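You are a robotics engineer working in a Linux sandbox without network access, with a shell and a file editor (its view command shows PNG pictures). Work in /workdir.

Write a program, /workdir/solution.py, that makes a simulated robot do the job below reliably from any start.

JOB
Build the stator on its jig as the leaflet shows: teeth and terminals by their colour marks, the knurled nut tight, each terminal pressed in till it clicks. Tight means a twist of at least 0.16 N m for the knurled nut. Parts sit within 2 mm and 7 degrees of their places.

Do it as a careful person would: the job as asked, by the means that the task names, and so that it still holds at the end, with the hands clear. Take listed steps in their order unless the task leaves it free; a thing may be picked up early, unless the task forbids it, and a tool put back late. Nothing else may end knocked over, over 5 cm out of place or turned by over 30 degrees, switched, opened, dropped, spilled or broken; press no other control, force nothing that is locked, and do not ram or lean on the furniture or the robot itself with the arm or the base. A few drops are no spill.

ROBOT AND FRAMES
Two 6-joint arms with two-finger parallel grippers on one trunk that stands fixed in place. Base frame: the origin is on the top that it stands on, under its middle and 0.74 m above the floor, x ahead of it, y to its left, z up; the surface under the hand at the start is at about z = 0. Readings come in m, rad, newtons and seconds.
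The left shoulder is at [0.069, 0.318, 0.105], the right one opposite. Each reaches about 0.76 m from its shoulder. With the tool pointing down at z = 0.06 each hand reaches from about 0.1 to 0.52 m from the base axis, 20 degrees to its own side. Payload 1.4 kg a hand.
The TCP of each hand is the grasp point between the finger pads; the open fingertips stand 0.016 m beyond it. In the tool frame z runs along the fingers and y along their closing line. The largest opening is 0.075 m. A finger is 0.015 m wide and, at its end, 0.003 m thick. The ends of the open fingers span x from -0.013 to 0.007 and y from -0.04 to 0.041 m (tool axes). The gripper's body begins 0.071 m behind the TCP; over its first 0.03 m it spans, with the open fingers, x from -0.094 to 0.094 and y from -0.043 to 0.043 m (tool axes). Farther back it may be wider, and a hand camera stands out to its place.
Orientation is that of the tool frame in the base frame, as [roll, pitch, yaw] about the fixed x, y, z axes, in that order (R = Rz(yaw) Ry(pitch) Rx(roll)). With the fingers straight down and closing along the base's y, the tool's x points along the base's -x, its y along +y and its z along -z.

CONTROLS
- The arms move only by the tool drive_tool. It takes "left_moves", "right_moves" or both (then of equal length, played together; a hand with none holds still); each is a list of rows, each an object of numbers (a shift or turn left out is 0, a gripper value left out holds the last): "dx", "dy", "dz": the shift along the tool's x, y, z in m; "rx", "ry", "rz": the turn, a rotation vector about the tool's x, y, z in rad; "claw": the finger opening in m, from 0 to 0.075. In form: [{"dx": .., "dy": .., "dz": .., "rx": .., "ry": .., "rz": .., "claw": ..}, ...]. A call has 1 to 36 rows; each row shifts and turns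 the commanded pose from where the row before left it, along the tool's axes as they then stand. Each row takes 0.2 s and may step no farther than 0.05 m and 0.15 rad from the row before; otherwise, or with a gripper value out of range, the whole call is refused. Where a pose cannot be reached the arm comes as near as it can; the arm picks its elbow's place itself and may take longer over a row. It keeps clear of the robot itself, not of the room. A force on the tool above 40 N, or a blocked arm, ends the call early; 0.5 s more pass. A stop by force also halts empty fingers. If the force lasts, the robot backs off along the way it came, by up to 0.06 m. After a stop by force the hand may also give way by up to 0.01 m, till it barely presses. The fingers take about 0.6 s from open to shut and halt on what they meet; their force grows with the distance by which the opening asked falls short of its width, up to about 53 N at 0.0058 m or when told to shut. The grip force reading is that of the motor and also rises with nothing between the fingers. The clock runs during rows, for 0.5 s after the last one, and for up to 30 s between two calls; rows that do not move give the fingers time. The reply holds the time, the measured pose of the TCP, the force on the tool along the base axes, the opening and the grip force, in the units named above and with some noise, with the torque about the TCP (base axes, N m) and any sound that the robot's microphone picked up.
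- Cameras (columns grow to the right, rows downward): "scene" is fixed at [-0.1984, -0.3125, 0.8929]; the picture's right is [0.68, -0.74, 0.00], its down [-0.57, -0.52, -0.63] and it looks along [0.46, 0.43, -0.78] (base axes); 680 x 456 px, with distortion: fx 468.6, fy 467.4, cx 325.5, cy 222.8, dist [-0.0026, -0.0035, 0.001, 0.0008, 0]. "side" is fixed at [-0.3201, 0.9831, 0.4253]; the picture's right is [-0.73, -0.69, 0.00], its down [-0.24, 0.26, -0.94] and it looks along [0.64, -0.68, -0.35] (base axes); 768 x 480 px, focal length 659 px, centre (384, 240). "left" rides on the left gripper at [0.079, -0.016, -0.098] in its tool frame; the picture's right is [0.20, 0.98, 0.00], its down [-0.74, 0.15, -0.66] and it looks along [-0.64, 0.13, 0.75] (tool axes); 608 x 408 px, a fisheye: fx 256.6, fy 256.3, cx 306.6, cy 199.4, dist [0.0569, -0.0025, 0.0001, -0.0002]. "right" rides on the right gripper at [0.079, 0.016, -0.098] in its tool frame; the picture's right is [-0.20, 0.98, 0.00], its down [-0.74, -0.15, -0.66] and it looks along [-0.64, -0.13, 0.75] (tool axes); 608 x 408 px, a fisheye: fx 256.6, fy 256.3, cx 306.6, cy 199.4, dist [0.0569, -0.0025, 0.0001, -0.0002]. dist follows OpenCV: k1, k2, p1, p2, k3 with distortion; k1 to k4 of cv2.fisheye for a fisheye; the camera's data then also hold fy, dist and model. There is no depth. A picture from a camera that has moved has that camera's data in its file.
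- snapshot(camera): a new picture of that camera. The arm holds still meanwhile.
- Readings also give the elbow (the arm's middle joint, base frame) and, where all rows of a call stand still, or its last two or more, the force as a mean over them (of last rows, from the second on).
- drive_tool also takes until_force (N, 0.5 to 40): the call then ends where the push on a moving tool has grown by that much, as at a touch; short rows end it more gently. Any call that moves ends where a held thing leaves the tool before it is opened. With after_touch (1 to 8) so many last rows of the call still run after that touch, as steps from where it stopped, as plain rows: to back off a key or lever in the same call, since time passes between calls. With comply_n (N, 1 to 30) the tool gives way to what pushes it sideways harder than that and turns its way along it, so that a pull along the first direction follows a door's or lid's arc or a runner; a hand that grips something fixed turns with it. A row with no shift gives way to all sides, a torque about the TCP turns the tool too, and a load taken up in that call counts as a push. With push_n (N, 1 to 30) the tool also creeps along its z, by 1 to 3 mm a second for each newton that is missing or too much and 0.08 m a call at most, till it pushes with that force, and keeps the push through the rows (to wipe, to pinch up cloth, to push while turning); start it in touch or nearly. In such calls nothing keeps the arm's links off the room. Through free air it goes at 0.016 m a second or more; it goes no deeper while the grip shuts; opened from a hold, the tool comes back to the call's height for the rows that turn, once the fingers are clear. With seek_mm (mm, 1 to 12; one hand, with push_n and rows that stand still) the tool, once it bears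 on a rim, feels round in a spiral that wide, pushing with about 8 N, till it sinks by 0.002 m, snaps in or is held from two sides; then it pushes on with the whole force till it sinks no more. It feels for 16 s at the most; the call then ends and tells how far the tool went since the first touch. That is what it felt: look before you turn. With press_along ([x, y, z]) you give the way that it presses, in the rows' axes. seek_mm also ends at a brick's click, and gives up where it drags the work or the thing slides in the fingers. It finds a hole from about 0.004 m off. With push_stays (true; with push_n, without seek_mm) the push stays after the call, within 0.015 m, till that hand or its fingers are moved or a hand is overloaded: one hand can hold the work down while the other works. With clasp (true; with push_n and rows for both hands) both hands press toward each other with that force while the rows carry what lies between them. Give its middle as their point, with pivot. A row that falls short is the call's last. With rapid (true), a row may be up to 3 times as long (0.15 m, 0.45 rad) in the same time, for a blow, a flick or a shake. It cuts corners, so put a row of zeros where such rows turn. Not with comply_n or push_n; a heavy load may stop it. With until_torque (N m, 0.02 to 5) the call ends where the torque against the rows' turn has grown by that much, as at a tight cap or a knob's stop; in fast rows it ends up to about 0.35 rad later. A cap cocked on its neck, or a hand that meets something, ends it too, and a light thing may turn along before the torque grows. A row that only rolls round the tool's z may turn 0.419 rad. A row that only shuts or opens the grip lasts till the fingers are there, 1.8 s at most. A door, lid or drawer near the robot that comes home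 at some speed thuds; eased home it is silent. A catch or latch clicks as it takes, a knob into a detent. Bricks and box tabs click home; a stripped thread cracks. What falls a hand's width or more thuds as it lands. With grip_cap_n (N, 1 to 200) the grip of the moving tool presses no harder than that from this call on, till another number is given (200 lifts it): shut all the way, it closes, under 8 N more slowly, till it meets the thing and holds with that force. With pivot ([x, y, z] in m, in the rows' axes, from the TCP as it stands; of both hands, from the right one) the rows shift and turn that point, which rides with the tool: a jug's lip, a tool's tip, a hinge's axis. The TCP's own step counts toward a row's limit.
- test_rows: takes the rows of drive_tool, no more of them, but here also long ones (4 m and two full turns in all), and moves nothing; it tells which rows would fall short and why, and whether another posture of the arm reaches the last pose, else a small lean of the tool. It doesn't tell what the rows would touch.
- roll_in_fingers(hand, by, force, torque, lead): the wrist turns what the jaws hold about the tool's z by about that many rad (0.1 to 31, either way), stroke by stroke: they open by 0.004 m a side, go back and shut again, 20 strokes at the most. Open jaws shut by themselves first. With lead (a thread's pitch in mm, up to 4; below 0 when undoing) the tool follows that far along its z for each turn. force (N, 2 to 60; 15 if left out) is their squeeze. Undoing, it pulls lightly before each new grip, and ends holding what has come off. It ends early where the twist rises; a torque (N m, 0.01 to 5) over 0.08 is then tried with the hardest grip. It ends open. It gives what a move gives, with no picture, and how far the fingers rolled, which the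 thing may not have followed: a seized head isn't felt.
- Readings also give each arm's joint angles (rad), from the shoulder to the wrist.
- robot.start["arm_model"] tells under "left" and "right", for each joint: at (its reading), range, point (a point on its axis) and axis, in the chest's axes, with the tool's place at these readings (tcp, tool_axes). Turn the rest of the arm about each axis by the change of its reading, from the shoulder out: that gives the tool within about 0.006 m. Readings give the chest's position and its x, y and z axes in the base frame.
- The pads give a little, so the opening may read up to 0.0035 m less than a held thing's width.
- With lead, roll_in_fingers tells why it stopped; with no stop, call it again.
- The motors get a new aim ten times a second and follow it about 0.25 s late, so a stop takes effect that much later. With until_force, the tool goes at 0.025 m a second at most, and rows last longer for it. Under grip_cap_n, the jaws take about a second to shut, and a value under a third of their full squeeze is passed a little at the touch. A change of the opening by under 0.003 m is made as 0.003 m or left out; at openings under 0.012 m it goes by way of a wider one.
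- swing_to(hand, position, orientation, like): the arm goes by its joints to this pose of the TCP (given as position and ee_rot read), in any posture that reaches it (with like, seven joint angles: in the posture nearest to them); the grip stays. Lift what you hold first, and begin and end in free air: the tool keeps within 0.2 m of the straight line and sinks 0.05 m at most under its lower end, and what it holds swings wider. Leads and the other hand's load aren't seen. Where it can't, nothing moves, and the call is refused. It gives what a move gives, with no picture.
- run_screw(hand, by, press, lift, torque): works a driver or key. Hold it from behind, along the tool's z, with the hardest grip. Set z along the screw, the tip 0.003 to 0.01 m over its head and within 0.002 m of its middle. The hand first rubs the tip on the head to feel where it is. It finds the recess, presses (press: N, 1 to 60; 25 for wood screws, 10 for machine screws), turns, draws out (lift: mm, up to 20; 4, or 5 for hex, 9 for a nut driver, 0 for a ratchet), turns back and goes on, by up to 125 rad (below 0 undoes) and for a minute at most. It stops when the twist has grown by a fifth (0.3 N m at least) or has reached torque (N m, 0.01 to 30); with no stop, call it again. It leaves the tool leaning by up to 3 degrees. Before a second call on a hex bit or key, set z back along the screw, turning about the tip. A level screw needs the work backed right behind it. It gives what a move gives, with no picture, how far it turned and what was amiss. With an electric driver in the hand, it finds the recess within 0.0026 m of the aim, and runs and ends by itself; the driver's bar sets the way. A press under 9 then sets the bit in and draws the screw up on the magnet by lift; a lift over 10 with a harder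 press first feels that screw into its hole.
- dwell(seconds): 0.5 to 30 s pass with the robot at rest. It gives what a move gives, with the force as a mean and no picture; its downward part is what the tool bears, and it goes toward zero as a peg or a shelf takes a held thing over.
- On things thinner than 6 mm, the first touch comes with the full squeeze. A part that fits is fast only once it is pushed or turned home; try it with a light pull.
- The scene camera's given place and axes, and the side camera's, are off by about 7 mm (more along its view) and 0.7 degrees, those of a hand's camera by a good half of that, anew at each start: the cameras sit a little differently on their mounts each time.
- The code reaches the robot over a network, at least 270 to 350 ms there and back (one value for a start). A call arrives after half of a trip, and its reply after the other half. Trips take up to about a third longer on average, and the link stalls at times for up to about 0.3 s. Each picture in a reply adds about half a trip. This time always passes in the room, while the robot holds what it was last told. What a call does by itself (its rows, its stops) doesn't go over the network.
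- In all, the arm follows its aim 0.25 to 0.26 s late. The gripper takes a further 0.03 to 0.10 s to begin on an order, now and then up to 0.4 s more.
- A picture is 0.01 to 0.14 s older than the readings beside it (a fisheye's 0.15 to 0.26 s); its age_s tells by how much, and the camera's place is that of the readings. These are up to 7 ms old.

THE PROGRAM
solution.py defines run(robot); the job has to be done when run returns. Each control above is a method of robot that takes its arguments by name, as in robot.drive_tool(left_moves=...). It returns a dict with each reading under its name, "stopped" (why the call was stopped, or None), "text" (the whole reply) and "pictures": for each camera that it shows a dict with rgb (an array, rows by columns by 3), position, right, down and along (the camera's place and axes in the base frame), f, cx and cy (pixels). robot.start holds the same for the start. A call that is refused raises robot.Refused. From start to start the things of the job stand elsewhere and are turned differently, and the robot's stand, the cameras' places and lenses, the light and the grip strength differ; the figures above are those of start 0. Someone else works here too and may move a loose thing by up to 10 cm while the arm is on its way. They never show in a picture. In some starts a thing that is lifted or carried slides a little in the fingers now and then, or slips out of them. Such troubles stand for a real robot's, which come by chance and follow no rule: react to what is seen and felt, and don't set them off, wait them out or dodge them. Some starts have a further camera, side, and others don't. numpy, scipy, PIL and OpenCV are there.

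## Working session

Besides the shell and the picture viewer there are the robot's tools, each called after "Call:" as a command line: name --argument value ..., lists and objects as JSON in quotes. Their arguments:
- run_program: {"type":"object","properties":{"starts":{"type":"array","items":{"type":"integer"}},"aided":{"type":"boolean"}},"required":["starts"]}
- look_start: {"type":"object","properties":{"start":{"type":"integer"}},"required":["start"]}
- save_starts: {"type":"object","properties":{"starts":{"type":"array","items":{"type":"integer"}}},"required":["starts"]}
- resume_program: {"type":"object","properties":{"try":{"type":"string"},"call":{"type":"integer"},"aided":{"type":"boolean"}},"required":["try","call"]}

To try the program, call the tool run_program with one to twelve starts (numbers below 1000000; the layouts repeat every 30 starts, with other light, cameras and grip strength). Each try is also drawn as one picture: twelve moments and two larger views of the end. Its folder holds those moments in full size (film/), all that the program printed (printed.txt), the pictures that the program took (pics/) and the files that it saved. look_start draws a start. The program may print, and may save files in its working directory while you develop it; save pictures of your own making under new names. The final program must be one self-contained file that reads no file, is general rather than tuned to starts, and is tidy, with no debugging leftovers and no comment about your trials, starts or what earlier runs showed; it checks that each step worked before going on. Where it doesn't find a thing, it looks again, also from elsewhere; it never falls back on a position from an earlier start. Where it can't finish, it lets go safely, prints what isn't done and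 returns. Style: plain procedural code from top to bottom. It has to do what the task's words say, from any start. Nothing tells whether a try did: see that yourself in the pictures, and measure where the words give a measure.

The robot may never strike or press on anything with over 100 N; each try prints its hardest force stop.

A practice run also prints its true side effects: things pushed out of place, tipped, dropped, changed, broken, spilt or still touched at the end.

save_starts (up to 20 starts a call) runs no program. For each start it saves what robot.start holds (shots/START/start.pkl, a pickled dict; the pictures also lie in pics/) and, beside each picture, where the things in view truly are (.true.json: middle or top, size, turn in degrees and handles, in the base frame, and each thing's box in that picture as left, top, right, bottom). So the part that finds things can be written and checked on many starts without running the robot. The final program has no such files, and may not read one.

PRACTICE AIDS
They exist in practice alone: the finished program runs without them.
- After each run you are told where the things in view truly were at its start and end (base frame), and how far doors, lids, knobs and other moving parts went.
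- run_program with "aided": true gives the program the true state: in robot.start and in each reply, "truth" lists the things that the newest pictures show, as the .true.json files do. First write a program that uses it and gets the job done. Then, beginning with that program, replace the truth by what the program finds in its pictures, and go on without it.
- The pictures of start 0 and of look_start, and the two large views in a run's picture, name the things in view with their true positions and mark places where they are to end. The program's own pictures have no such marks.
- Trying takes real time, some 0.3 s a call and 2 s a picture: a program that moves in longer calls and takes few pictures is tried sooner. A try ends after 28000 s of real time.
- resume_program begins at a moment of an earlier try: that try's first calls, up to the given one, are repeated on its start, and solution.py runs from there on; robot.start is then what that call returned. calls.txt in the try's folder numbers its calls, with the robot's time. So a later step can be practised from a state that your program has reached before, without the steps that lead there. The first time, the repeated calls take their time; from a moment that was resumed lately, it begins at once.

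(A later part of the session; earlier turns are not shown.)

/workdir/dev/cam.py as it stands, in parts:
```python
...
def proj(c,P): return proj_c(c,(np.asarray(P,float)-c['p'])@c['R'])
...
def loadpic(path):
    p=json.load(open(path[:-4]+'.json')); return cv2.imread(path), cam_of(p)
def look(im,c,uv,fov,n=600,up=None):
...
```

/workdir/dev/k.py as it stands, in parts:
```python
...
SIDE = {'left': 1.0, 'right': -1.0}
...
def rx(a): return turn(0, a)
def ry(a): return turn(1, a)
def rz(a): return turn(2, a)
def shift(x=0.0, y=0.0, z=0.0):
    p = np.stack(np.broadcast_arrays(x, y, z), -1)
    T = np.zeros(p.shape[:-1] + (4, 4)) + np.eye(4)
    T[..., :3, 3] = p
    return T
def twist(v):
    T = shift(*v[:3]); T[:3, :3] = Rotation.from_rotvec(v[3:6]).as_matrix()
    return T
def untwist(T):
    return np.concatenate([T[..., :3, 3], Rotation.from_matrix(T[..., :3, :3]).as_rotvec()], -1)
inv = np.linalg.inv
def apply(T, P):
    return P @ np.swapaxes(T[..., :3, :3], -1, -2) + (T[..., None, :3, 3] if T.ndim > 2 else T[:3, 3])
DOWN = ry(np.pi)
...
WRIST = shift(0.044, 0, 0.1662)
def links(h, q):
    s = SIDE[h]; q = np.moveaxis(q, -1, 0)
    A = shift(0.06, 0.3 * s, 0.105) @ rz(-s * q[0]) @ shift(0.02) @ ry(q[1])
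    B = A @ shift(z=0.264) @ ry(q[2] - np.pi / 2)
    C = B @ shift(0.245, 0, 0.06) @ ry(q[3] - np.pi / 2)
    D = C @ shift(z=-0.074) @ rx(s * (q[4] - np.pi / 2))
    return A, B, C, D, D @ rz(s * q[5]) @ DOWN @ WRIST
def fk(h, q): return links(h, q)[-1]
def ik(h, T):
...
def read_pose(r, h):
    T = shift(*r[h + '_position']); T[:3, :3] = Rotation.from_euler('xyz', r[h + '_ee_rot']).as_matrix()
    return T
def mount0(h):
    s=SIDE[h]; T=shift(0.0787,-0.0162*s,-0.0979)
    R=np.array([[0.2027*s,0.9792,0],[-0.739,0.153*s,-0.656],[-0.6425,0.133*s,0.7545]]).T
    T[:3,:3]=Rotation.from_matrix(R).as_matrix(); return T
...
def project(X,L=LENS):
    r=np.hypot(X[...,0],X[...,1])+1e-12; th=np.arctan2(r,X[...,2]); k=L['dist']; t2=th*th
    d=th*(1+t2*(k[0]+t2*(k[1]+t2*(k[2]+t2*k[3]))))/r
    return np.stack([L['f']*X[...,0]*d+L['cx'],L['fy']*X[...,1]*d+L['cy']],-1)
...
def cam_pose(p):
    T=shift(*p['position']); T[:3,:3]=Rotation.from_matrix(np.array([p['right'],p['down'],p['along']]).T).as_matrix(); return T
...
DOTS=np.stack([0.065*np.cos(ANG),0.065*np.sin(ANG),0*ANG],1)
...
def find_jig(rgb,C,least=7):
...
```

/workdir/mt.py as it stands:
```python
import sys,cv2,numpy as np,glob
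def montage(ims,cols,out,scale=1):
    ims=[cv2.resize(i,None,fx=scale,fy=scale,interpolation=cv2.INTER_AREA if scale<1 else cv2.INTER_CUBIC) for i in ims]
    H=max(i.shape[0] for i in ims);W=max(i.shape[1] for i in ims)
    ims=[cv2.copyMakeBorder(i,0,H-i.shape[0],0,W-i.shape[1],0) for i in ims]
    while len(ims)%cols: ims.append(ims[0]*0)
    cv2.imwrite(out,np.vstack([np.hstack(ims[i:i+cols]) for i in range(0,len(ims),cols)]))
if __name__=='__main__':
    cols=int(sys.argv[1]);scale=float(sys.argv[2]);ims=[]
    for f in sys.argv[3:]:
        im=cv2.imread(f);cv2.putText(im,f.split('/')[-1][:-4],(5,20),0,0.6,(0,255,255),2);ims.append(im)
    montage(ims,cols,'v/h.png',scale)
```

Call:
run_program --starts '[1,3,4,6]' --aided true

```text
start 1: the program ran to its end; ended at 142 s after 86 calls; force stops 0; side effects: none; picture: runs/008_start1/film.png
truly, at the start (base frame, m): red wound tooth middle [0.413, 0.262, 0.031], turned 82.0 degrees; red wound tooth middle [0.135, 0.413, 0.031], turned 116.0 degrees; yellow wound tooth middle [0.459, 0.338, 0.031], turned -25.0 degrees; yellow wound tooth middle [0.175, 0.578, 0.031], turned -106.0 degrees; blue wound tooth middle [0.129, -0.172, 0.031], turned -76.0 degrees; blue wound tooth middle [0.351, 0.374, 0.031], turned -19.0 degrees; red wound tooth middle [0.147, 0.478, 0.031], turned 162.0 degrees; red wound tooth middle [0.456, -0.051, 0.031], turned 137.0 degrees; yellow wound tooth middle [0.123, 0.104, 0.031], turned -110.0 degrees; yellow wound tooth middle [0.427, -0.122, 0.031], turned 24.0 degrees; blue wound tooth middle [0.127, 0.352, 0.031], turned -85.0 degrees; blue wound tooth middle [0.16, -0.04, 0.031], turned 176.0 degrees; stator sleeve middle [0.274, 0.64, 0.015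], turned 90.0 degrees; centring mandrel middle [0.407, 0.506, 0.041], turned -21.0 degrees; connection board middle [0.433, 0.106, 0.008], turned 86.0 degrees; knurled nut middle [0.37, -0.137, 0.01], turned -148.0 degrees
truly, at the end (base frame, m): red wound tooth middle [0.413, 0.262, 0.031], turned 82.0 degrees; red wound tooth middle [0.135, 0.413, 0.031], turned 116.0 degrees; yellow wound tooth middle [0.459, 0.338, 0.031], turned -25.0 degrees; yellow wound tooth middle [0.175, 0.578, 0.031], turned -106.0 degrees; blue wound tooth middle [0.129, -0.172, 0.031], turned -76.0 degrees; blue wound tooth middle [0.351, 0.374, 0.031], turned -19.0 degrees; red wound tooth middle [0.147, 0.478, 0.031], turned 162.0 degrees; red wound tooth middle [0.456, -0.051, 0.031], turned 137.0 degrees; yellow wound tooth middle [0.123, 0.104, 0.031], turned -110.0 degrees; yellow wound tooth middle [0.427, -0.122, 0.031], turned 24.0 degrees; blue wound tooth middle [0.127, 0.352, 0.031], turned -85.0 degrees; blue wound tooth middle [0.16, -0.04, 0.031], turned 176.0 degrees; stator sleeve middle [0.274, 0.64, 0.015], turned 90.0 degrees; centring mandrel middle [0.407, 0.506, 0.041], turned -21.0 degrees; connection board middle [0.433, 0.106, 0.008], turned 86.0 degrees; red terminal middle [0.328, -0.227, 0.006], turned 117.0 degrees
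jig 6 [0.286  0.2333 0.023 ]
left cands 30 0.2568783388117013 0.3651301732400809
skip
right cands 100 0.30556833406305234 0.4588799782434945
arrive [-0.75  0.77  4.   -0.15 -0.19  0.24]
corr [ 0.55  0.27 -1.   -0.01  0.3   0.01] [-0.14  0.37 -0.11  0.02 -0.09 -0.13] [0.7, -0.1, -0.5]
corr [ 0.35 -1.03 -1.9  -0.2   0.06 -0.27] [ 0.1   0.16  0.27 -0.43 -0.21 -0.17] [1.8, 0.1, 1.7]
corr [ 0.05  0.57 -1.4   0.28  0.04 -0.16] [ 0.07  0.1   0.24 -0.22  0.26 -0.09] [1.2, 0.0, 0.6]
corr [ 1.25  0.27 -0.1  -0.25 -0.11  0.01] [-0.25  0.09 -0.1  -0.16 -0.21 -0.24] [3.5, -1.6, 1.6]
corr [ 0.35 -0.33  0.3  -0.12 -0.08 -0.05] [-0.   -0.01 -0.07 -0.03 -0.09 -0.05] [1.4, 0.0, -0.6]
dither 0.012 [ 0.15  0.77  0.9  -0.17  0.17  0.01] [-0.28  0.08 -0.27  0.3  -0.21 -0.27] [-1.5, -0.2, -0.7]
dither 0.02 [ 1.05  0.67  0.3  -0.17  0.17  0.13] [-0.33  0.28 -0.34  0.17 -0.21 -0.21] [-2.8, 0.0, -0.9]
step 0.11 [-0.16  0.14 -0.26  0.   -0.09 -0.15] [1.1, -1.0, -0.3]
step 0.23 [-0.07  0.1  -0.14  0.05  0.02 -0.06] [3.9, -1.5, 2.6]
step 0.34 [-0.08  0.45 -0.01  0.35 -0.03 -0.07] [0.0, -0.2, 0.6]
step 0.46 [ 0.05  0.44  0.03  0.45 -0.03  0.  ] [-1.2, 1.5, -0.2]
step 0.57 [0.14 0.47 0.28 0.45 0.09 0.03] [3.6, -1.0, 1.1]
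step 0.69 [0.17 0.52 0.45 0.52 0.09 0.01] [0.5, 0.1, 0.2]
step 0.57 [0.17 0.54 0.42 0.64 0.09 0.12] [-2.6, 1.2, -1.4]
step 0.46 [0.2  0.71 0.25 0.53 0.09 0.04] [0.2, 0.1, -0.9]
step 0.34 [ 0.16  0.7   0.22  0.58  0.09 -0.  ] [-3.1, 0.4, -1.5]
step 0.23 [ 0.24  0.52  0.11  0.34  0.09 -0.04] [3.6, -2.1, 1.7]
step 0.11 [-0.02  0.66 -0.15  0.53 -0.09 -0.3 ] [-0.2, 0.1, -2.0]
step 0.0 [-0.09  0.2  -0.33  0.24 -0.09 -0.25] [0.7, -1.0, -0.6]
real 179.51316332817078 sim 142.0

start 3: the program ran to its end; ended at 148 s after 91 calls; force stops 0; side effects: none; picture: runs/008_start3/film.png
truly, at the start (base frame, m): red wound tooth middle [0.11, 0.005, 0.031], turned 157.0 degrees; red wound tooth middle [0.392, 0.09, 0.031], turned -69.0 degrees; yellow wound tooth middle [0.059, -0.099, 0.031], turned -19.0 degrees; yellow wound tooth middle [0.4, 0.157, 0.031], turned -6.0 degrees; blue wound tooth middle [0.472, 0.019, 0.031], turned -76.0 degrees; blue wound tooth middle [0.382, 0.294, 0.031], turned 92.0 degrees; red wound tooth middle [0.17, 0.014, 0.031], turned -21.0 degrees; yellow wound tooth middle [0.438, -0.031, 0.031], turned 81.0 degrees; yellow wound tooth middle [0.156, 0.132, 0.031], turned 78.0 degrees; blue wound tooth middle [0.396, 0.359, 0.031], turned 56.0 degrees; blue wound tooth middle [0.41, 0.006, 0.01], turned 130.0 degrees; stator sleeve middle [0.243, 0.483, 0.015], turned -34.0 degrees; centring mandrel middle [0.427, 0.232, 0.041], turned -83.0 degrees; connection board middle [0.405, -0.166, 0.008], turned -25.0 degrees; knurled nut middle [0.474, -0.293, 0.01], turned -164.0 degrees; red terminal middle [0.203, -0.342, 0.006], turned 131.0 degrees
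truly, at the end (base frame, m): red wound tooth middle [0.11, 0.005, 0.031], turned 157.0 degrees; red wound tooth middle [0.392, 0.09, 0.031], turned -69.0 degrees; yellow wound tooth middle [0.059, -0.099, 0.031], turned -19.0 degrees; yellow wound tooth middle [0.4, 0.157, 0.031], turned -6.0 degrees; blue wound tooth middle [0.472, 0.019, 0.031], turned -76.0 degrees; blue wound tooth middle [0.382, 0.294, 0.031], turned 92.0 degrees; red wound tooth middle [0.17, 0.014, 0.031], turned -21.0 degrees; red wound tooth middle [0.128, -0.238, 0.031], turned 25.0 degrees; yellow wound tooth middle [0.438, -0.031, 0.031], turned 81.0 degrees; yellow wound tooth middle [0.156, 0.132, 0.031], turned 78.0 degrees; blue wound tooth middle [0.396, 0.359, 0.031], turned 56.0 degrees; blue wound tooth middle [0.41, 0.006, 0.01], turned 130.0 degrees; stator sleeve middle [0.243, 0.483, 0.015], turned -34.0 degrees; centring mandrel middle [0.427, 0.232, 0.041], turned -83.0 degrees; connection board middle [0.405, -0.166, 0.008], turned -25.0 degrees; knurled nut middle [0.474, -0.293, 0.01], turned -164.0 degrees
jig 8 [0.2905 0.0172 0.023 ]
left cands 100 0.2700656838608733 0.4201472717917579
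right cands 100 0.25144382960790407 0.3769287591398844
arrive [ 0.22 -0.08  1.2  -0.35 -0.02  0.14]
corr [ 0.22 -0.68 -0.1  -0.2  -0.21 -0.09] [ 0.06 -0.14  0.19 -0.34  0.03 -0.03] [2.7, -4.0, 3.0]
corr [0.22 0.92 0.7  0.25 0.32 0.03] [-0.15  0.31 -0.57  0.66 -0.09 -0.12] [-0.5, 1.0, -0.6]
corr [-0.68  0.12 -2.5   0.21  0.29 -0.09] [ 0.04  0.18  0.36 -0.19 -0.09 -0.05] [-2.2, 3.4, -1.9]
corr [ 2.32 -0.98  2.4  -0.37 -0.18  0.14] [-0.22  0.23 -0.97  0.34 -0.09 -0.08] [2.5, -3.4, 1.3]
corr [-1.58  0.92 -2.8   0.62  0.24  0.02] [ 0.17  0.17  0.49 -0.03  0.2   0.2 ] [1.3, -1.8, 0.6]
dither 0.012 [ 0.82 -0.28 -0.8  -0.06  0.07 -0.26] [-0.07  0.18 -0.09 -0.08 -0.09 -0.34] [4.2, -4.9, 2.2]
dither 0.02 [-0.28 -0.38 -0.4  -0.09  0.2   0.03] [-0.02  0.09 -0.03  0.   -0.21  0.  ] [0.4, 0.2, 0.5]
step 0.11 [-0.23  0.1  -0.06  0.08  0.03  0.03] [1.1, -2.8, 1.5]
step 0.23 [-0.03  0.31 -0.11  0.32 -0.03 -0.  ] [5.3, -6.1, 2.8]
step 0.34 [0.16 0.23 0.67 0.19 0.26 0.18] [-1.0, 0.8, -0.4]
step 0.46 [0.14 0.26 0.58 0.19 0.2  0.16] [1.3, -1.5, 0.2]
step 0.57 [0.31 0.29 0.83 0.21 0.37 0.22] [0.7, -1.7, 0.0]
step 0.69 [0.45 0.57 0.49 0.66 0.37 0.36] [3.5, -4.0, 0.9]
step 0.57 [0.37 0.59 0.3  0.72 0.37 0.28] [-1.0, 2.3, -1.0]
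step 0.46 [0.29 0.53 0.26 0.59 0.42 0.43] [0.4, -0.9, -0.1]
step 0.34 [0.22 0.49 0.27 0.34 0.32 0.24] [1.0, -1.9, 0.4]
step 0.23 [0.19 0.6  0.11 0.49 0.37 0.27] [-1.3, 0.4, -1.1]
step 0.11 [ 0.05  0.58 -0.37  0.59  0.43  0.3 ] [-1.8, 1.4, -1.0]
step 0.0 [-0.01  0.49 -0.3   0.33  0.38  0.25] [-0.2, 1.5, -0.4]
real 186.07165670394897 sim 147.9

start 4: the program ran to its end; ended at 129 s after 81 calls; force stops 0; side effects: none; picture: runs/008_start4/film.png
truly, at the start (base frame, m): red wound tooth middle [0.495, -0.464, 0.031], turned 27.0 degrees; red wound tooth middle [0.399, 0.126, 0.031], turned -9.0 degrees; yellow wound tooth middle [0.142, -0.232, 0.031], turned 178.0 degrees; yellow wound tooth middle [0.125, -0.147, 0.031], turned 110.0 degrees; blue wound tooth middle [0.421, -0.272, 0.031], turned -51.0 degrees; blue wound tooth middle [0.177, 0.061, 0.031], turned -150.0 degrees; red wound tooth middle [0.108, -0.066, 0.031], turned 91.0 degrees; red wound tooth middle [0.393, -0.194, 0.031], turned -136.0 degrees; yellow wound tooth middle [0.441, -0.168, 0.031], turned 72.0 degrees; yellow wound tooth middle [0.172, -0.485, 0.031], turned -113.0 degrees; blue wound tooth middle [0.258, -0.074, 0.016], turned 121.0 degrees; blue wound tooth middle [0.123, -0.435, 0.031], turned -52.0 degrees; stator sleeve middle [0.427, 0.268, 0.015], turned 44.0 degrees; centring mandrel middle [0.414, -0.019, 0.041], turned 2.0 degrees; connection board middle [0.409, -0.367, 0.008], turned -86.0 degrees; knurled nut middle [0.425, -0.516, 0.01], turned 76.0 degrees
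truly, at the end (base frame, m): red wound tooth middle [0.495, -0.464, 0.031], turned 27.0 degrees; red wound tooth middle [0.399, 0.126, 0.031], turned -9.0 degrees; yellow wound tooth middle [0.142, -0.232, 0.031], turned 178.0 degrees; yellow wound tooth middle [0.125, -0.147, 0.031], turned 110.0 degrees; blue wound tooth middle [0.421, -0.272, 0.031], turned -51.0 degrees; blue wound tooth middle [0.177, 0.061, 0.031], turned -150.0 degrees; red wound tooth middle [0.108, -0.066, 0.031], turned 91.0 degrees; red wound tooth middle [0.393, -0.194, 0.031], turned -136.0 degrees; yellow wound tooth middle [0.441, -0.168, 0.031], turned 72.0 degrees; yellow wound tooth middle [0.172, -0.485, 0.031], turned -113.0 degrees; blue wound tooth middle [0.258, -0.074, 0.016], turned 121.0 degrees; blue wound tooth middle [0.123, -0.435, 0.031], turned -52.0 degrees; stator sleeve middle [0.427, 0.268, 0.015], turned 44.0 degrees; centring mandrel middle [0.414, -0.019, 0.041], turned 2.0 degrees; connection board middle [0.409, -0.367, 0.008], turned -86.0 degrees; knurled nut middle [0.425, -0.516, 0.01], turned 76.0 degrees
jig 7 [ 0.2853 -0.1845  0.023 ]
left cands 100 0.273421377579743 0.42772758727326726
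right cands 27 0.24867249492571344 0.3774625371817117
skip
skip
skip
skip
arrive [ 2.58  0.16  0.6   0.26 -0.06 -0.13]
corr [-0.22  0.16 -1.3  -0.26  0.32 -0.07] [ 0.09  0.36 -0.03  0.07  0.09  0.16] [1.8, 0.0, 0.2]
corr [-0.32 -0.14 -0.4  -0.02  0.25 -0.07] [-0.06  0.14 -0.02  0.11 -0.09  0.01] [0.6, -0.1, -0.4]
corr [-0.32 -0.14  0.7  -0.08 -0.3  -0.01] [ 0.12 -0.29  0.12 -0.06  0.21  0.13] [0.0, -0.5, -0.1]
corr [-0.42  0.26  0.5   0.03 -0.11  0.16] [ 0.12 -0.17  0.05  0.    0.02 -0.04] [1.9, 1.2, 2.5]
corr [ 0.38 -0.24  0.4  -0.   -0.19 -0.07] [-0.03 -0.11  0.   -0.06  0.09  0.04] [-0.6, -0.8, 0.2]
dither 0.012 [ 0.98  1.36  0.1  -0.1   0.14 -0.24] [ 0.12  0.48 -0.52  0.21  0.02  0.37] [1.3, 0.3, 0.3]
dither 0.02 [ 1.08 -0.54  1.1  -0.13  0.06 -0.01] [-0.14  0.25 -0.5   0.37  0.09 -0.12] [3.0, 0.4, 1.6]
step 0.11 [-0.25  0.55 -0.54  0.5   0.09 -0.12] [-5.4, -1.6, -2.7]
step 0.23 [-0.12  0.39 -0.21  0.33 -0.02 -0.05] [2.4, 0.4, 1.4]
step 0.34 [-0.06  0.51 -0.19  0.37  0.09  0.01] [-0.2, -1.2, 0.5]
step 0.46 [ 0.27  0.56 -0.16  0.4   0.26  0.4 ] [-0.6, 0.1, 1.1]
step 0.57 [ 0.26  0.85 -0.25  0.9   0.36  0.5 ] [3.6, 1.4, 0.6]
step 0.69 [0.32 0.86 0.08 0.78 0.42 0.57] [4.9, 2.4, 1.9]
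step 0.57 [0.41 0.87 0.08 0.83 0.36 0.59] [-0.8, -0.4, 0.1]
step 0.46 [0.28 0.81 0.11 0.69 0.31 0.52] [0.9, -0.1, -0.3]
step 0.34 [ 0.29  0.92 -0.1   0.79  0.42  0.53] [-1.5, 0.3, -1.1]
step 0.23 [ 0.28  0.77 -0.08  0.52  0.31  0.52] [-0.5, 0.4, -0.2]
step 0.11 [ 0.27  0.91 -0.48  0.6   0.25  0.52] [-0.7, -1.1, 0.5]
step 0.0 [ 0.26  0.6  -0.59  0.28  0.32  0.5 ] [0.8, 0.6, 0.2]
real 159.7731215953827 sim 128.8

start 6: the program ran to its end; ended at 141 s after 90 calls; force stops 0; side effects: none; picture: runs/008_start6/film.png
truly, at the start (base frame, m): red wound tooth middle [0.047, -0.15, 0.031], turned -142.0 degrees; red wound tooth middle [0.078, -0.046, 0.031], turned -45.0 degrees; yellow wound tooth middle [0.283, -0.674, 0.031], turned -180.0 degrees; yellow wound tooth middle [0.071, 0.171, 0.031], turned -129.0 degrees; blue wound tooth middle [0.069, -0.506, 0.031], turned -17.0 degrees; blue wound tooth middle [0.189, 0.165, 0.031], turned -47.0 degrees; red wound tooth middle [0.407, -0.314, 0.031], turned -12.0 degrees; red wound tooth middle [0.4, -0.146, 0.031], turned -63.0 degrees; yellow wound tooth middle [0.13, -0.134, 0.011], turned 12.0 degrees; yellow wound tooth middle [0.138, -0.646, 0.031], turned 7.0 degrees; blue wound tooth middle [0.362, -0.201, 0.011], turned -16.0 degrees; blue wound tooth middle [0.084, -0.556, 0.031], turned -66.0 degrees; stator sleeve middle [0.342, 0.193, 0.015], turned -164.0 degrees; centring mandrel middle [0.332, -0.049, 0.041], turned -177.0 degrees; connection board middle [0.376, -0.4, 0.008], turned -78.0 degrees; knurled nut middle [0.322, -0.53, 0.01], turned -81.0 degrees
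truly, at the end (base frame, m): red wound tooth middle [0.047, -0.15, 0.031], turned -142.0 degrees; red wound tooth middle [0.078, -0.046, 0.031], turned -45.0 degrees; yellow wound tooth middle [0.283, -0.674, 0.031], turned -180.0 degrees; yellow wound tooth middle [0.071, 0.171, 0.031], turned -129.0 degrees; blue wound tooth middle [0.069, -0.506, 0.031], turned -17.0 degrees; blue wound tooth middle [0.189, 0.165, 0.031], turned -47.0 degrees; red wound tooth middle [0.407, -0.314, 0.031], turned -12.0 degrees; red wound tooth middle [0.4, -0.146, 0.031], turned -63.0 degrees; yellow wound tooth middle [0.13, -0.134, 0.011], turned 12.0 degrees; yellow wound tooth middle [0.138, -0.646, 0.031], turned 7.0 degrees; blue wound tooth middle [0.362, -0.201, 0.011], turned -16.0 degrees; blue wound tooth middle [0.084, -0.556, 0.031], turned -66.0 degrees; stator sleeve middle [0.342, 0.193, 0.015], turned -164.0 degrees; centring mandrel middle [0.332, -0.049, 0.041], turned -177.0 degrees; connection board middle [0.376, -0.4, 0.008], turned -78.0 degrees; knurled nut middle [0.322, -0.53, 0.01], turned -81.0 degrees
jig 6 [ 0.2402 -0.2215  0.023 ]
left cands 100 0.2998545831922247 0.4504171262770629
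right cands 10 0.24396063930842096 0.3206068047621736
arrive [ 2.46  0.78  0.9   0.28 -0.13 -0.13]
corr [-1.24 -0.32 -1.5  -0.08  0.4  -0.01] [-0.02  0.11  0.31 -0.03 -0.09 -0.  ] [1.9, 0.0, 0.5]
corr [-1.34 -0.22 -1.2  -0.24  0.33  0.04] [0.15 0.1  0.26 0.04 0.09 0.11] [0.1, -0.8, -0.1]
corr [-1.14 -1.12  0.3  -0.08 -0.04 -0.13] [-0.1  -0.33  0.22  0.11  0.09  0.03] [2.7, 1.0, -1.0]
corr [ 0.46  0.28  0.9  -0.03 -0.45 -0.01] [ 0.16 -0.26 -0.04 -0.09  0.21  0.17] [-0.7, -0.8, -0.3]
corr [ 0.36  0.18  0.8   0.08 -0.4  -0.01] [ 0.07 -0.29  0.   -0.11  0.09  0.08] [-0.6, -0.9, -0.9]
dither 0.012 [ 1.26  0.58 -0.1  -0.03 -0.01 -0.13] [ 0.01  0.31 -0.25 -0.06  0.03  0.14] [1.4, -0.6, 0.2]
dither 0.02 [ 0.86 -0.12  0.6   0.04  0.14 -0.36] [-0.23  0.26 -0.35  0.2  -0.09  0.12] [-4.4, -1.8, -2.8]
step 0.11 [-0.09  0.3  -0.38  0.19 -0.03  0.16] [0.7, 1.1, -0.1]
step 0.23 [-0.03  0.28 -0.19  0.2   0.03  0.21] [-0.2, -0.4, 0.4]
step 0.34 [-0.06  0.32 -0.12  0.32  0.2   0.3 ] [-1.9, 0.1, 0.4]
step 0.46 [ 0.04  0.71 -0.18  0.39  0.32  0.28] [-0.3, 1.1, 1.2]
step 0.57 [ 0.18  0.67 -0.11  0.35  0.31  0.43] [1.1, 0.2, -0.5]
step 0.69 [ 0.11  0.81 -0.03  0.59  0.31  0.36] [-0.3, -0.4, 0.3]
step 0.57 [ 0.12  0.95 -0.04  0.58  0.31  0.37] [-1.0, 0.1, -0.6]
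step 0.46 [-0.04  0.88 -0.    0.49  0.31  0.31] [0.6, -0.2, -0.1]
step 0.34 [ 0.09  0.87 -0.11  0.49  0.31  0.45] [0.1, 0.0, -0.4]
step 0.23 [ 0.09  0.87 -0.11  0.49  0.31  0.45] [-0.4, -0.2, -0.3]
step 0.11 [-0.02  0.38 -0.2   0.33  0.32  0.39] [0.3, 0.4, 0.5]
step 0.0 [ 0.05  0.37 -0.3   0.33  0.32  0.41] [-1.0, -0.2, -0.3]
real 179.2389199733734 sim 140.4
```

```bash
cd /workdir && cat > t14.py <<'EOF'
exec(open('dev/k.py').read())
import sys,glob,os
def load(run):
    f=f'{run}/dots2.pkl'
    if os.path.exists(f): return pickle.load(open(f,'rb'))
    O=[]
    for e in pickle.load(open(f'{run}/log.pkl','rb')):
        h=e['h']; C=cam_pose(e['pic']); m=find_jig(e['pic']['rgb'],C); T=C@inv(mount0(h))
        if m is None or m[3]>0.15: continue
        O.append(dict(h=h,q=ik(h,T),ok=m[1],uv=m[2],J=m[0],name=e['name'],lag=ik(h,e['cmd'])-ik(h,T),drift=untwist(inv(read_pose(e['r'],h))@T),rms=m[3]))
    pickle.dump(O,open(f,'wb')); return O
def grav(h,q):
    A,B,C,D,T=links(h,q); P=lambda F,*p:(F@shift(*p))[...,:3,3]
    ms=[(P(A,0,0,0.132),1.3),(P(B,0.12,0,0.05),1.0),(P(C,0,0,-0.03),0.45),(P(D,0,0,0),0.4),(P(T,-0.04,0,-0.1),0.7)]
    def M(F,ax,k): return sum((np.cross(c-F[...,:3,3],[0,0,-9.81*m])*F[...,:3,ax]).sum(-1) for c,m in ms[k:])
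    z=0*q[...,0]
    return np.stack([z,M(A,1,0),M(B,1,1),M(C,1,3),SIDE[h]*M(D,0,3),z],-1)
N=36
def cam(h,q,lag,a,mode):
    qq=q+a[:6]
    if 'g' in mode: qq=qq+a[12:18]*grav(h,q)
    if 'b' in mode: qq=qq+a[18:24]*np.tanh(lag/0.002)
    if 's' in mode: qq=qq+a[24:30]*(q-[0,0,1.6,1.2,1.5,0])
    B=shift(0.06,0.3*SIDE[h]); x=a[30:36]*[1,1,1,'t' in mode,'t' in mode,0]*('B' in mode)
    return B@twist(x)@inv(B)@fk(h,qq)@mount0(h)@twist(a[6:12])
PR=np.r_[[1.5]*6,[20]*3,[10]*3,[10]*6,[20]*6,[5]*6,[8,8,8,5,5,5]]
def fit(O,mode):
    G={h:{k:np.array([o[k] for o in O if o['h']==h]) for k in ('q','lag','ok','uv')} for h in SIDE}
    def res(x,pr=True):
        J=shift(*x[:3])@rz(x[3]); r=[]
        for i,h in enumerate(SIDE):
            g=G[h]; r.append((project(apply(inv(cam(h,g['q'],g['lag'],x[4+i*N:4+i*N+N],mode))@J,DOTS))-g['uv'])[g['ok']].ravel())
        return np.concatenate(r+[x[4:]*np.r_[PR,PR],[(x[2]-0.0233)*1e3]]*pr)
    o=O[0]; J=fk(o['h'],o['q'])@mount0(o['h'])@o['J']
    x=least_squares(res,np.r_[J[:3,3],0,np.zeros(2*N)],max_nfev=12).x
    return x,np.sqrt(np.mean(res(x,False)**2))
if __name__=='__main__':
  for run in sorted(glob.glob(sys.argv[1])):
    O=load(run); print(run,[sum(o['h']==h for o in O) for h in SIDE],'drift',np.abs([o['drift'] for o in O]).max(0))
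    for mode in sys.argv[2:]:
        x,rms=fit(O,mode); print(' ',mode,round(rms,3),x[:4])
        for a in (x[4:4+N],x[4+N:]):
            print('     off',np.degrees(a[:6]).round(2),'cam',(a[6:9]*1e3).round(1),np.degrees(a[9:12]).round(2),*(['g',np.degrees(a[13:17]).round(2)]*('g' in mode)),*(['b',np.degrees(a[18:24]).round(2)]*('b' in mode)),*(['s',a[24:30].round(3)]*('s' in mode)),*(['B',(a[30:33]*1e3).round(1),np.degrees(a[33:35]).round(2)]*('B' in mode)))
EOF
python3 t14.py 'runs/008*' o B Bt Btg Btgb Btgs
```

```text
runs/008_start1 [11, 12] drift [0.0005 0.0008 0.0006 0.0023 0.0042 0.0045]
  o 0.619 [ 0.2752  0.228   0.0255 -0.0014]
     off [-0.11 -0.1   0.8   2.85  0.77 -0.44] cam [-1.2 -3.   2.6] [0.23 0.11 0.16]
     off [ 0.21  1.03  0.01  2.75 -1.07  3.1 ] cam [ 4.  -2.8 -9.7] [-0.26 -0.27 -0.32]
  B 0.509 [ 0.2746  0.2298  0.0233 -0.006 ]
     off [ 0.63 -0.05 -0.3   3.75  0.84 -0.18] cam [-1.5 -2.7  2.8] [0.37 0.18 0.22] B [-0.2  4.3 -6.3] [0. 0.]
     off [ 0.45  1.33  0.42  1.91 -1.15  3.13] cam [ 4.2 -4.5 -8.6] [-0.24 -0.26 -0.31] B [ 0.2 -4.3  3.1] [0. 0.]
  Bt 0.392 [0.2749 0.2306 0.0233 0.0002]
     off [ 0.19  0.45 -0.22  3.59  0.84 -0.22] cam [-1.1 -1.9  3.1] [0.51 0.12 0.15] B [ 0.1  3.4 -8.2] [ 0.08 -0.94]
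     off [ 0.33  1.44  0.51  1.8  -1.18  3.15] cam [ 4.  -4.5 -8.4] [-0.22 -0.23 -0.28] B [-0.1 -3.4  3.3] [-0.51 -1.61]
  Btg 0.285 [0.2749 0.231  0.0233 0.0021]
     off [ 0.1   0.08 -3.25  4.1   0.82 -0.21] cam [-1.  -2.2  3.9] [0.54 0.12 0.14] g [0.06 0.5  0.02 0.1 ] B [  0.3   3.3 -10.4] [ 0.04 -0.93]
     off [ 0.42  0.55  0.42  1.33 -1.05  3.02] cam [ 4.  -6.4 -1.1] [ 0.34 -0.25 -0.3 ] g [0.05 0.09 0.99 2.55] B [-0.3 -3.3  3.4] [ 0.11 -1.69]
  Btgb 0.186 [0.2745 0.2309 0.0233 0.0019]
     off [-0.01  0.32 -4.35  4.59  0.8  -0.29] cam [-1.2 -2.3  4.2] [0.57 0.12 0.15] g [ 0.09  0.61 -0.06 -0.19] b [ 0.03  0.02  0.03 -0.01 -0.12 -0.04] B [  0.6   2.8 -12.3] [-0.03 -1.21]
     off [ 0.57  2.12  1.78  0.62 -0.98  3.1 ] cam [ 4.5 -8.  -1.1] [ 0.12 -0.35 -0.4 ] g [ 0.01 -0.1   1.26  3.52] b [-0.08  0.03  0.   -0.07  0.08 -0.06] B [-0.6 -2.8  5.6] [ 1.07 -2.01]
  Btgs 0.227 [0.2749 0.2295 0.0233 0.0001]
     off [ 0.22  2.33 -4.23  3.43  0.81 -0.23] cam [-0.9 -2.8  4.1] [0.49 0.11 0.13] g [-0.36  0.79  0.33  0.69] s [-0.002  0.056 -0.002  0.009  0.003 -0.   ] B [ 0.2  2.3 -7.6] [ 0.06 -0.99]
     off [ 0.37  3.66 -4.52  2.91 -1.21  3.  ] cam [ 4.3 -3.9 -5. ] [ 0.17 -0.25 -0.31] g [-0.57  0.79 -0.4   2.92] s [-0.003  0.069 -0.014 -0.013  0.012  0.001] B [-0.2 -2.3 -5.4] [-0.39 -1.46]
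runs/008_start3 [12, 12] drift [0.0009 0.0007 0.0009 0.0057 0.0035 0.0051]
  o 0.555 [0.2813 0.0266 0.0242 0.0034]
     off [0.87 0.46 0.19 1.27 2.67 0.28] cam [  3.6   2.2 -10.6] [-0.41  0.02 -0.11]
     off [ 0.92  0.44  0.06  0.82  0.66 -1.2 ] cam [ 1.4 -4.5 -0.9] [-0.58  0.35  0.21]
  B 0.508 [0.2822 0.0266 0.0233 0.003 ]
     off [0.56 0.13 0.17 1.47 2.67 0.16] cam [  4.    2.7 -10.8] [-0.4  -0.03 -0.17] B [ 0.1 -2.2 -3.4] [-0. -0.]
     off [ 0.63  0.3   0.15  0.89  0.66 -1.28] cam [ 1.4 -4.1 -1.3] [-0.61  0.33  0.19] B [-0.1  2.2 -2. ] [0. 0.]
  Bt 0.451 [0.2827 0.0271 0.0233 0.0034]
     off [ 0.37  0.88 -0.08  1.55  2.73  0.15] cam [  4.6   2.9 -10.9] [-0.38 -0.11 -0.26] B [ 0.1 -2.8 -4.8] [ 0.11 -1.1 ]
     off [ 0.48  0.27  0.14  0.87  0.64 -1.31] cam [ 1.  -4.  -1.3] [-0.59  0.38  0.24] B [-0.1  2.8 -1.5] [-0.6  -0.69]
  Btg 0.372 [0.2825 0.0268 0.0233 0.003 ]
     off [0.38 0.99 0.91 1.01 2.8  0.14] cam [ 4.7  2.9 -9.7] [-0.23 -0.15 -0.3 ] g [ 0.04 -0.11  0.53  0.45] B [ 0.1 -3.6 -3.9] [-0.25 -1.46]
     off [ 0.47 -0.78  2.47 -0.25  0.66 -1.29] cam [ 1.7 -5.3  2.5] [-0.25  0.29  0.14] g [ 0.08 -0.2   1.1   1.91] B [-0.1  3.6  2.7] [-0.33 -0.88]
  Btgb 0.264 [0.2837 0.0286 0.0233 0.0052]
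     off [0.07 0.66 2.17 0.41 2.67 0.1 ] cam [ 4.6  1.6 -7.8] [-0.13 -0.1  -0.26] g [ 0.05 -0.22  0.98  1.78] b [ 0.17 -0.03 -0.04 -0.04  0.12 -0.09] B [ 0.4 -2.8 -0.6] [-0.49 -1.43]
     off [ 0.48  0.35 -0.51  0.66  0.5  -1.4 ] cam [ 1.5 -5.9  1.9] [-0.45  0.3   0.15] g [0.05 0.07 0.5  1.26] b [-0.11 -0.07  0.03  0.01  0.08 -0.  ] B [-0.4  2.8 -0.4] [-0.4 -1. ]
  Btgs 0.321 [0.2822 0.0263 0.0233 0.0032]
     off [ 0.62  2.64 -2.97  4.79  2.85  0.18] cam [ 4.3  1.5 -7.8] [-0.25 -0.08 -0.23] g [-0.1  -0.13 -0.82 -1.68] s [-0.004  0.009 -0.002 -0.035 -0.022 -0.   ] B [ -0.1  -3.6 -17. ] [-0.56 -1.65]
     off [ 0.47 -4.29  5.23  0.1   0.44 -1.37] cam [ 1.3 -1.8 -0.2] [-0.1   0.27  0.14] g [ 0.71 -0.75  0.38  5.71] s [-0.    -0.104 -0.009 -0.016  0.038  0.001] B [ 0.1  3.6 -3.4] [-0.35 -0.82]
runs/008_start4 [12, 6] drift [0.0012 0.0006 0.0006 0.0021 0.0023 0.0031]
  o 0.781 [ 0.2971 -0.1686  0.0246  0.048 ]
     off [-3.17  1.69 -0.09  3.49 -2.15  2.03] cam [  3.1  -0.6 -11.2] [-0.58 -0.29 -0.41]
     off [ 1.2  -1.75  2.55 -4.42 -0.86  0.92] cam [-3.4  2.   3.4] [-0.7   0.51  0.61]
  B 0.612 [ 0.2933 -0.1692  0.0233  0.0368]
     off [-2.09  1.57  0.38  2.87 -2.26  2.01] cam [  3.2  -0.9 -11. ] [-0.49 -0.3  -0.41] B [4.4 6.7 0.7] [-0. -0.]
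     off [ 2.16 -0.65  0.6  -3.53 -0.63  1.92] cam [0.3 2.2 5.6] [-0.06  0.23  0.26] B [-4.4 -6.7 -1.5] [0. 0.]
  Bt 0.379 [ 0.2948 -0.1695  0.0233  0.0322]
     off [-2.44  2.01  0.42  2.76 -2.31  2.05] cam [  2.9  -1.9 -10.9] [-0.65 -0.24 -0.36] B [ 4.1  5.1 -1. ] [ 0.5  -2.26]
     off [ 1.61 -0.39  0.31 -3.38 -0.63  1.87] cam [-0.5  0.   4.6] [-0.54  0.35  0.39] B [-4.1 -5.1 -0.9] [-0.9  -0.23]
  Btg 0.312 [ 0.2953 -0.1699  0.0233  0.0303]
     off [-2.23  2.62  3.71  1.17 -1.94  2.05] cam [  3.1  -0.2 -12.5] [-0.55 -0.32 -0.43] g [-0.   -0.41  0.71 -0.78] B [4.  4.6 2.9] [ 0.07 -2.39]
     off [ 1.63 -0.44 -5.75 -2.58 -0.67  1.95] cam [-3.5 -3.5  9. ] [-0.27  0.5   0.63] g [0.21 0.97 0.85 1.85] B [-4.  -4.6 -1.6] [-0.71 -1.06]
  Btgb 0.259 [ 0.2948 -0.1689  0.0233  0.0281]
     off [-2.1   3.38  3.44  0.96 -1.95  2.06] cam [  2.6  -1.8 -11.5] [-0.64 -0.23 -0.34] g [-0.03 -0.36  0.76 -0.34] b [-0.04  0.11  0.09  0.07 -0.05 -0.08] B [4.1 6.4 5. ] [-0.26 -2.56]
     off [ 1.93 -0.09 -0.5  -3.87 -0.74  2.2 ] cam [0.1 1.8 7. ] [0.43 0.16 0.21] g [0.01 0.19 0.89 1.3 ] b [-0.11  0.01 -0.09 -0.14  0.1  -0.03] B [-4.1 -6.4  0.3] [-0.22 -0.59]
  Btgs 0.254 [ 0.2961 -0.1688  0.0233  0.0317]
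     off [-2.14  6.14  2.35  1.33 -2.07  2.11] cam [  2.7  -0.7 -13.7] [-0.75 -0.27 -0.37] g [-0.59 -0.19  0.21  1.75] s [-0.003  0.066 -0.009 -0.012  0.018 -0.002] B [4.2 5.1 2.1] [ 0.06 -2.59]
     off [ 2.01 -0.52 -0.38 -5.94 -0.84  1.89] cam [-2.1 -3.2  7.6] [-0.26  0.29  0.4 ] g [0.2  0.51 2.17 6.88] s [-0.006  0.011  0.004  0.02   0.039 -0.002] B [-4.2 -5.1 11.3] [-0.69 -0.68]
runs/008_start6 [12, 12] drift [0.0007 0.001  0.0006 0.0029 0.0031 0.0032]
  o 0.469 [ 0.2375 -0.2237  0.0244  0.0006]
     off [ 0.43  0.49  0.3  -0.55  1.   -3.27] cam [ 3.7  2.2 -4.8] [-0.57 -0.31 -0.31]
     off [ 0.51 -0.14  0.61 -0.27  0.98  3.46] cam [2.6 1.9 5.5] [-0.08 -0.36 -0.3 ]
  B 0.431 [ 0.2374 -0.2234  0.0233 -0.0006]
     off [ 0.46  0.9   0.43 -0.66  1.11 -3.24] cam [ 3.2  2.9 -5.2] [-0.54 -0.26 -0.25] B [-0.1 -0.8  2.7] [-0. -0.]
     off [ 0.4  -0.41 -0.14  0.49  1.03  3.46] cam [2.3 2.4 5.4] [ 0.01 -0.28 -0.21] B [ 0.1  0.8 -5.5] [0. 0.]
  Bt 0.382 [ 0.2374 -0.2237  0.0233 -0.0041]
     off [ 0.41  1.11  0.45 -0.73  1.11 -3.22] cam [ 3.3  3.  -5.1] [-0.51 -0.26 -0.25] B [-0.2 -1.2  1.9] [ 0.06 -0.99]
     off [ 0.18  0.32 -0.12  0.33  1.03  3.46] cam [2.7 3.1 5.8] [ 0.15 -0.33 -0.26] B [ 0.2  1.2 -6.9] [ 0.24 -0.93]
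  Btg 0.307 [ 0.2369 -0.2216  0.0233 -0.002 ]
     off [ 0.36 -0.82  3.2  -1.73  1.14 -3.2 ] cam [ 3.4  3.9 -2.9] [-0.2  -0.29 -0.29] g [ 0.1  -0.18  0.55  0.92] B [-0.1 -2.6  1.9] [-0.12 -0.98]
     off [ 0.3   0.08 -5.06  1.06  0.96  3.48] cam [3.2 4.5 4.4] [ 0.16 -0.41 -0.35] g [ 0.05  0.82 -0.55 -1.07] B [  0.1   2.6 -11.8] [ 0.18 -0.74]
  Btgb 0.191 [ 0.2371 -0.2218  0.0233 -0.002 ]
     off [ 0.18 -2.34  2.04 -0.84  0.81 -3.24] cam [ 3.5  4.4 -3.3] [-0.25 -0.32 -0.32] g [ 0.12 -0.08  0.21  0.55] b [-0.08 -0.   -0.01 -0.05  0.08 -0.07] B [ 0.  -2.2 -2.4] [ 1.01 -0.49]
     off [ 0.21 -0.02 -5.14  1.18  0.89  3.41] cam [3.  3.2 6.5] [ 0.27 -0.35 -0.3 ] g [ 0.09  0.8  -0.32  0.32] b [ 0.   -0.06  0.04  0.01  0.08 -0.02] B [ -0.    2.2 -10.1] [ 0.09 -0.88]
  Btgs 0.203 [ 0.237  -0.2214  0.0233  0.    ]
     off [ 0.64 -3.46  7.06 -2.16  1.16 -2.9 ] cam [ 3.1  5.3 -6.6] [-0.27 -0.26 -0.25] g [ 0.81 -0.92  0.36 10.06] s [-0.001 -0.104 -0.    -0.005  0.068 -0.002] B [-0.1 -2.4  0.6] [-0.62 -1.13]
     off [ 0.52 -4.72 -0.77 -1.37  1.05  3.56] cam [2.6 4.7 3.6] [ 0.12 -0.32 -0.25] g [ 0.94  0.43  0.49 -1.69] s [-0.    -0.119  0.002  0.024 -0.002 -0.002] B [ 0.1  2.4 -3.6] [ 0.12 -0.73]
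```

```bash
cd /workdir && cat > t15.py <<'EOF'
from t14 import *
runs=sorted(glob.glob('runs/008*')); D=[load(r) for r in runs]
G=[{h:{k:np.array([o[k] for o in O if o['h']==h]) for k in ('q','lag','ok','uv','J')} for h in SIDE} for O in D]
for g in G:
    for h in SIDE: g[h]['g']=grav(h,g[h]['q'])
def chain(h,q,E):
    s = SIDE[h]; q = q.T; E=[twist(e) for e in E]
    A = shift(0.06, 0.3 * s, 0.105) @E[0]@ rz(-s * q[0]) @ shift(0.02) @E[1]@ ry(q[1])
    B = A @ shift(z=0.264) @E[2]@ ry(q[2] - np.pi / 2)
    C = B @ shift(0.245, 0, 0.06) @E[3]@ ry(q[3] - np.pi / 2)
    D = C @ shift(z=-0.074) @E[4]@ rx(s * (q[4] - np.pi / 2))
    return D @E[5]@ rz(s * q[5]) @ DOWN @ WRIST
def model(h,g,gl,a,mode):
    q=g['q']+a[:6]
    if 'g' in mode: q=q+gl[:6]*g['g']
    if 'w' in mode: q=q+gl[6:12]*np.tanh(g['g']/0.05)
    if 'b' in mode: q=q+gl[12:18]*np.tanh(g['lag']/0.002)
    if 's' in mode: q=q+gl[18:24]*(g['q']-[0,0,1.6,1.2,1.5,0])
    E=gl[24:60].reshape(6,6)*('K' in mode)*[1,SIDE[h],1,SIDE[h],1,SIDE[h]]
    E=E.copy()
    if 'B' in mode: E[0,:3]+=a[12:15]
    if 't' in mode: E[0,3:5]+=a[15:17]
    if 'S' in mode: q=q+a[17:23]*(g['q']-[0,0,1.6,1.2,1.5,0])
    return chain(h,q,E)@mount0(h)@twist(a[6:12])
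NG=64;NA=23
def res1(g,gl,x,mode):
    J=shift(x[0],x[1],0.0233+gl[61]*('z' in mode))@rz(x[2]); P=DOTS*(1+gl[60]*('r' in mode))
    if 'j' in mode: J=J@rx(gl[62])@ry(gl[63])
    return np.concatenate([(project(apply(inv(model(h,g[h],gl,x[3+i*NA:3+i*NA+NA],mode))@J,P))-g[h]['uv'])[g[h]['ok']].ravel() for i,h in enumerate(SIDE)])
PA=np.r_[[1.5]*6,[10]*3,[10]*3,[5]*3,[5]*2,[5]*6]
def res(x,mode,pr=True):
    X=x[NG:].reshape(len(G),-1)
    return np.concatenate([res1(g,x[:NG],y,mode) for g,y in zip(G,X)]+[x[:NG]*5,(X[:,3:]*np.r_[PA,PA]).ravel()]*pr)
x0=np.zeros(NG+len(G)*(3+2*NA))
for i,O in enumerate(D):
    o=O[0]; x0[NG+i*(3+2*NA):][:2]=(fk(o['h'],o['q'])@mount0(o['h'])@o['J'])[:2,3]
for mode in sys.argv[1:]:
    x=least_squares(res,x0,args=(mode,),max_nfev=5).x; gl=x[:NG]
    print(mode,np.sqrt(np.mean(res(x,mode,False)**2)).round(3),*[(k,v.round(2)) for k,v in (('g',np.degrees(gl[:6])),('w',np.degrees(gl[6:12])),('b',np.degrees(gl[12:18])),('s',gl[18:24]*100),('r',gl[60]*100),('z',gl[61]*1e3),('j',np.degrees(gl[62:64]))) if k in mode])
    if 'K' in mode: print((gl[24:60].reshape(6,6)*[1e3,1e3,1e3,57.3,57.3,57.3]).round(2))
for y in x[NG:].reshape(len(G),-1):
    print(y[:3])
    for a in (y[3:3+NA],y[3+NA:]): print('     off',np.degrees(a[:6]).round(2),'cam',(a[6:9]*1e3).round(1),np.degrees(a[9:12]).round(2),'B',(a[12:15]*1e3).round(1),np.degrees(a[15:17]).round(2),(a[17:23]*100).round(1))
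EOF
time python3 t15.py o g gb gwb gwbrz gwbrzj gwbrzK gwbrzs gwbrzS gwbrzB gwbrzBt
```

```text
o 0.614
g 0.542 ('g', array([ 0.  ,  0.08, -0.03,  0.63,  0.74, -0.  ]))
gb 0.499 ('g', array([ 0.  ,  0.07, -0.07,  0.66,  0.94, -0.  ])) ('b', array([-0.07, -0.  ,  0.01,  0.01,  0.07, -0.05]))
gwb 0.49 ('g', array([ 0.  ,  0.07, -0.08,  0.57,  0.39,  0.  ])) ('w', array([ 0.  , -0.27,  0.68,  0.05,  0.09, -0.  ])) ('b', array([-0.06,  0.  ,  0.02,  0.  ,  0.07, -0.04]))
gwbrz 0.486 ('g', array([ 0.  ,  0.07,  0.03,  0.36,  0.09, -0.  ])) ('w', array([-0.  , -0.27,  0.25,  0.04,  0.1 , -0.  ])) ('b', array([-0.06, -0.01,  0.01,  0.  ,  0.07, -0.04])) ('r', np.float64(-0.12)) ('z', np.float64(3.03))
gwbrzj 0.405 ('g', array([ 0.  ,  0.05, -0.02,  0.44,  0.29,  0.  ])) ('w', array([ 0.  ,  0.12,  0.35,  0.05,  0.08, -0.  ])) ('b', array([-0.07, -0.01,  0.02,  0.01,  0.05, -0.02])) ('r', np.float64(0.08)) ('z', np.float64(-1.61)) ('j', array([0.05, 1.28]))
gwbrzK 0.386 ('g', array([ 0.  ,  0.06, -0.08,  0.28,  0.85,  0.  ])) ('w', array([-0.  ,  0.16,  0.18,  0.06,  0.09, -0.  ])) ('b', array([-0.06, -0.01,  0.01,  0.01,  0.06, -0.  ])) ('r', np.float64(-0.38)) ('z', np.float64(1.56))
[[ 0.03 -1.89 -1.56  0.01 -1.31  0.12]
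 [-0.33 -0.11 -1.55  0.18  0.16  0.12]
 [-1.47 -0.12 -0.04  0.18  0.18 -0.15]
 [ 1.07 -0.12 -1.55 -0.04  0.16 -0.3 ]
 [-0.51 -0.11  3.16  0.02  0.15  0.14]
 [-0.53 -0.4  -0.47  0.02  0.19  0.25]]
gwbrzs 0.479 ('g', array([ 0.  , -0.08,  0.24,  0.58,  1.58, -0.  ])) ('w', array([ 0.  ,  0.07, -0.09,  0.03,  0.11, -0.  ])) ('b', array([-0.06, -0.  ,  0.01,  0.  ,  0.06, -0.05])) ('s', array([0.08, 2.38, 0.25, 1.01, 1.26, 0.03])) ('r', np.float64(0.08)) ('z', np.float64(1.65))
gwbrzS 0.369 ('g', array([ 0.  ,  0.09, -0.04,  0.27,  3.21,  0.  ])) ('w', array([-0.  , -0.39,  0.49,  0.08,  0.14, -0.  ])) ('b', array([-0.03,  0.01, -0.  , -0.01,  0.07, -0.1 ])) ('r', np.float64(0.59)) ('z', np.float64(2.53))
gwbrzB 0.392 ('g', array([ 0.  ,  0.08,  0.04,  0.37,  0.31, -0.  ])) ('w', array([-0.  , -0.28,  0.18,  0.06,  0.13, -0.  ])) ('b', array([-0.06,  0.  ,  0.  , -0.01,  0.07, -0.08])) ('r', np.float64(-0.11)) ('z', np.float64(2.21))
gwbrzBt 0.27 ('g', array([ 0.  ,  0.06, -0.03,  0.35,  0.12, -0.  ])) ('w', array([0.  , 0.  , 0.37, 0.07, 0.11, 0.  ])) ('b', array([-0.06,  0.  ,  0.01, -0.  ,  0.05, -0.07])) ('r', np.float64(-0.02)) ('z', np.float64(1.97))
[0.277  0.2287 0.0021]
     off [ 0.12  0.01  0.32  2.9   0.82 -0.16] cam [-1.6 -2.6  4. ] [0.51 0.2  0.2 ] B [ 0.6  1.2 -3.1] [-0.04 -0.94] [-0. -0. -0. -0. -0.  0.]
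     off [ 0.34  0.33  0.84  1.52 -1.04  2.88] cam [ 2.9 -1.6 -6.8] [ 0.23 -0.18 -0.1 ] B [-0.6 -1.2 -0.6] [-0.21 -1.59] [-0. -0.  0.  0.  0.  0.]
[0.2849 0.0266 0.0041]
     off [0.4  0.38 0.1  1.16 2.77 0.29] cam [ 4.6  3.  -9.2] [-0.17 -0.17 -0.2 ] B [ 0.1 -3.7 -2.6] [-0.12 -1.21] [-0.  0. -0. -0. -0.  0.]
     off [ 0.42 -0.24  0.36  0.35  0.66 -1.44] cam [ 1.2 -3.9  0.5] [-0.38  0.36  0.25] B [-0.1  3.7  0.6] [-0.42 -0.79] [-0.  0. -0.  0.  0. -0.]
[ 0.294  -0.1711  0.0195]
     off [-1.5   0.99  0.54  2.59 -2.24  2.27] cam [  1.6  -0.5 -10.3] [-0.36 -0.12 -0.18] B [ 7.   4.4 -1.2] [ 0.35 -2.04] [ 0.  0. -0. -0. -0.  0.]
     off [ 1.19 -0.68  0.65 -4.07 -0.68  2.02] cam [0.3 1.3 6.3] [0.06 0.2  0.23] B [-7.  -4.4  4.1] [-0.49 -0.24] [ 0. -0.  0.  0.  0.  0.]
[ 0.2393 -0.2222 -0.0032]
     off [ 0.28 -0.85  0.81 -0.91  1.   -3.24] cam [ 4.3  3.3 -2.5] [-0.25 -0.43 -0.32] B [-0.2 -1.9  1.5] [ 0.53 -0.66] [-0.  0.  0.  0. -0.  0.]
     off [ 0.22  0.1   0.46 -0.46  0.97  3.42] cam [2.7 2.  7.1] [ 0.19 -0.34 -0.22] B [ 0.2  1.9 -0.5] [ 0.21 -1.09] [0. 0. 0. 0. 0. 0.]
real	0m36.273s
user	0m45.080s
sys	0m0.156s
```

```bash
cd /workdir && cat > t16.py <<'EOF'
import sys; sys.path.insert(0,'dev')
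from cam import *
from mt import montage
ims=[]
for f,uv,fov in (('007_start0/pics/017_left',(280,85),50),('007_start0/pics/022_left',None,45),('004_start0/pics/009_left',None,0),('007_start0/pics/038_right',(290,65),55),('007_start0/pics/048_right',(298,70),30),('007_start0/pics/058_right',(250,62),32)):
    im,c=loadpic('runs/'+f+'.png')
    if fov==0: uv=proj(c,[0.448,0.461,0.041]); fov=40
    if uv is None: uv=proj(c,[0.381,0.62,0.015]); fov=60
    ims.append(look(im,c,np.array(uv,float),fov,600,up=[0,0,1]))
montage(ims,3,'v/h.png')
EOF
python3 t16.py
```

```text
(no output)
```

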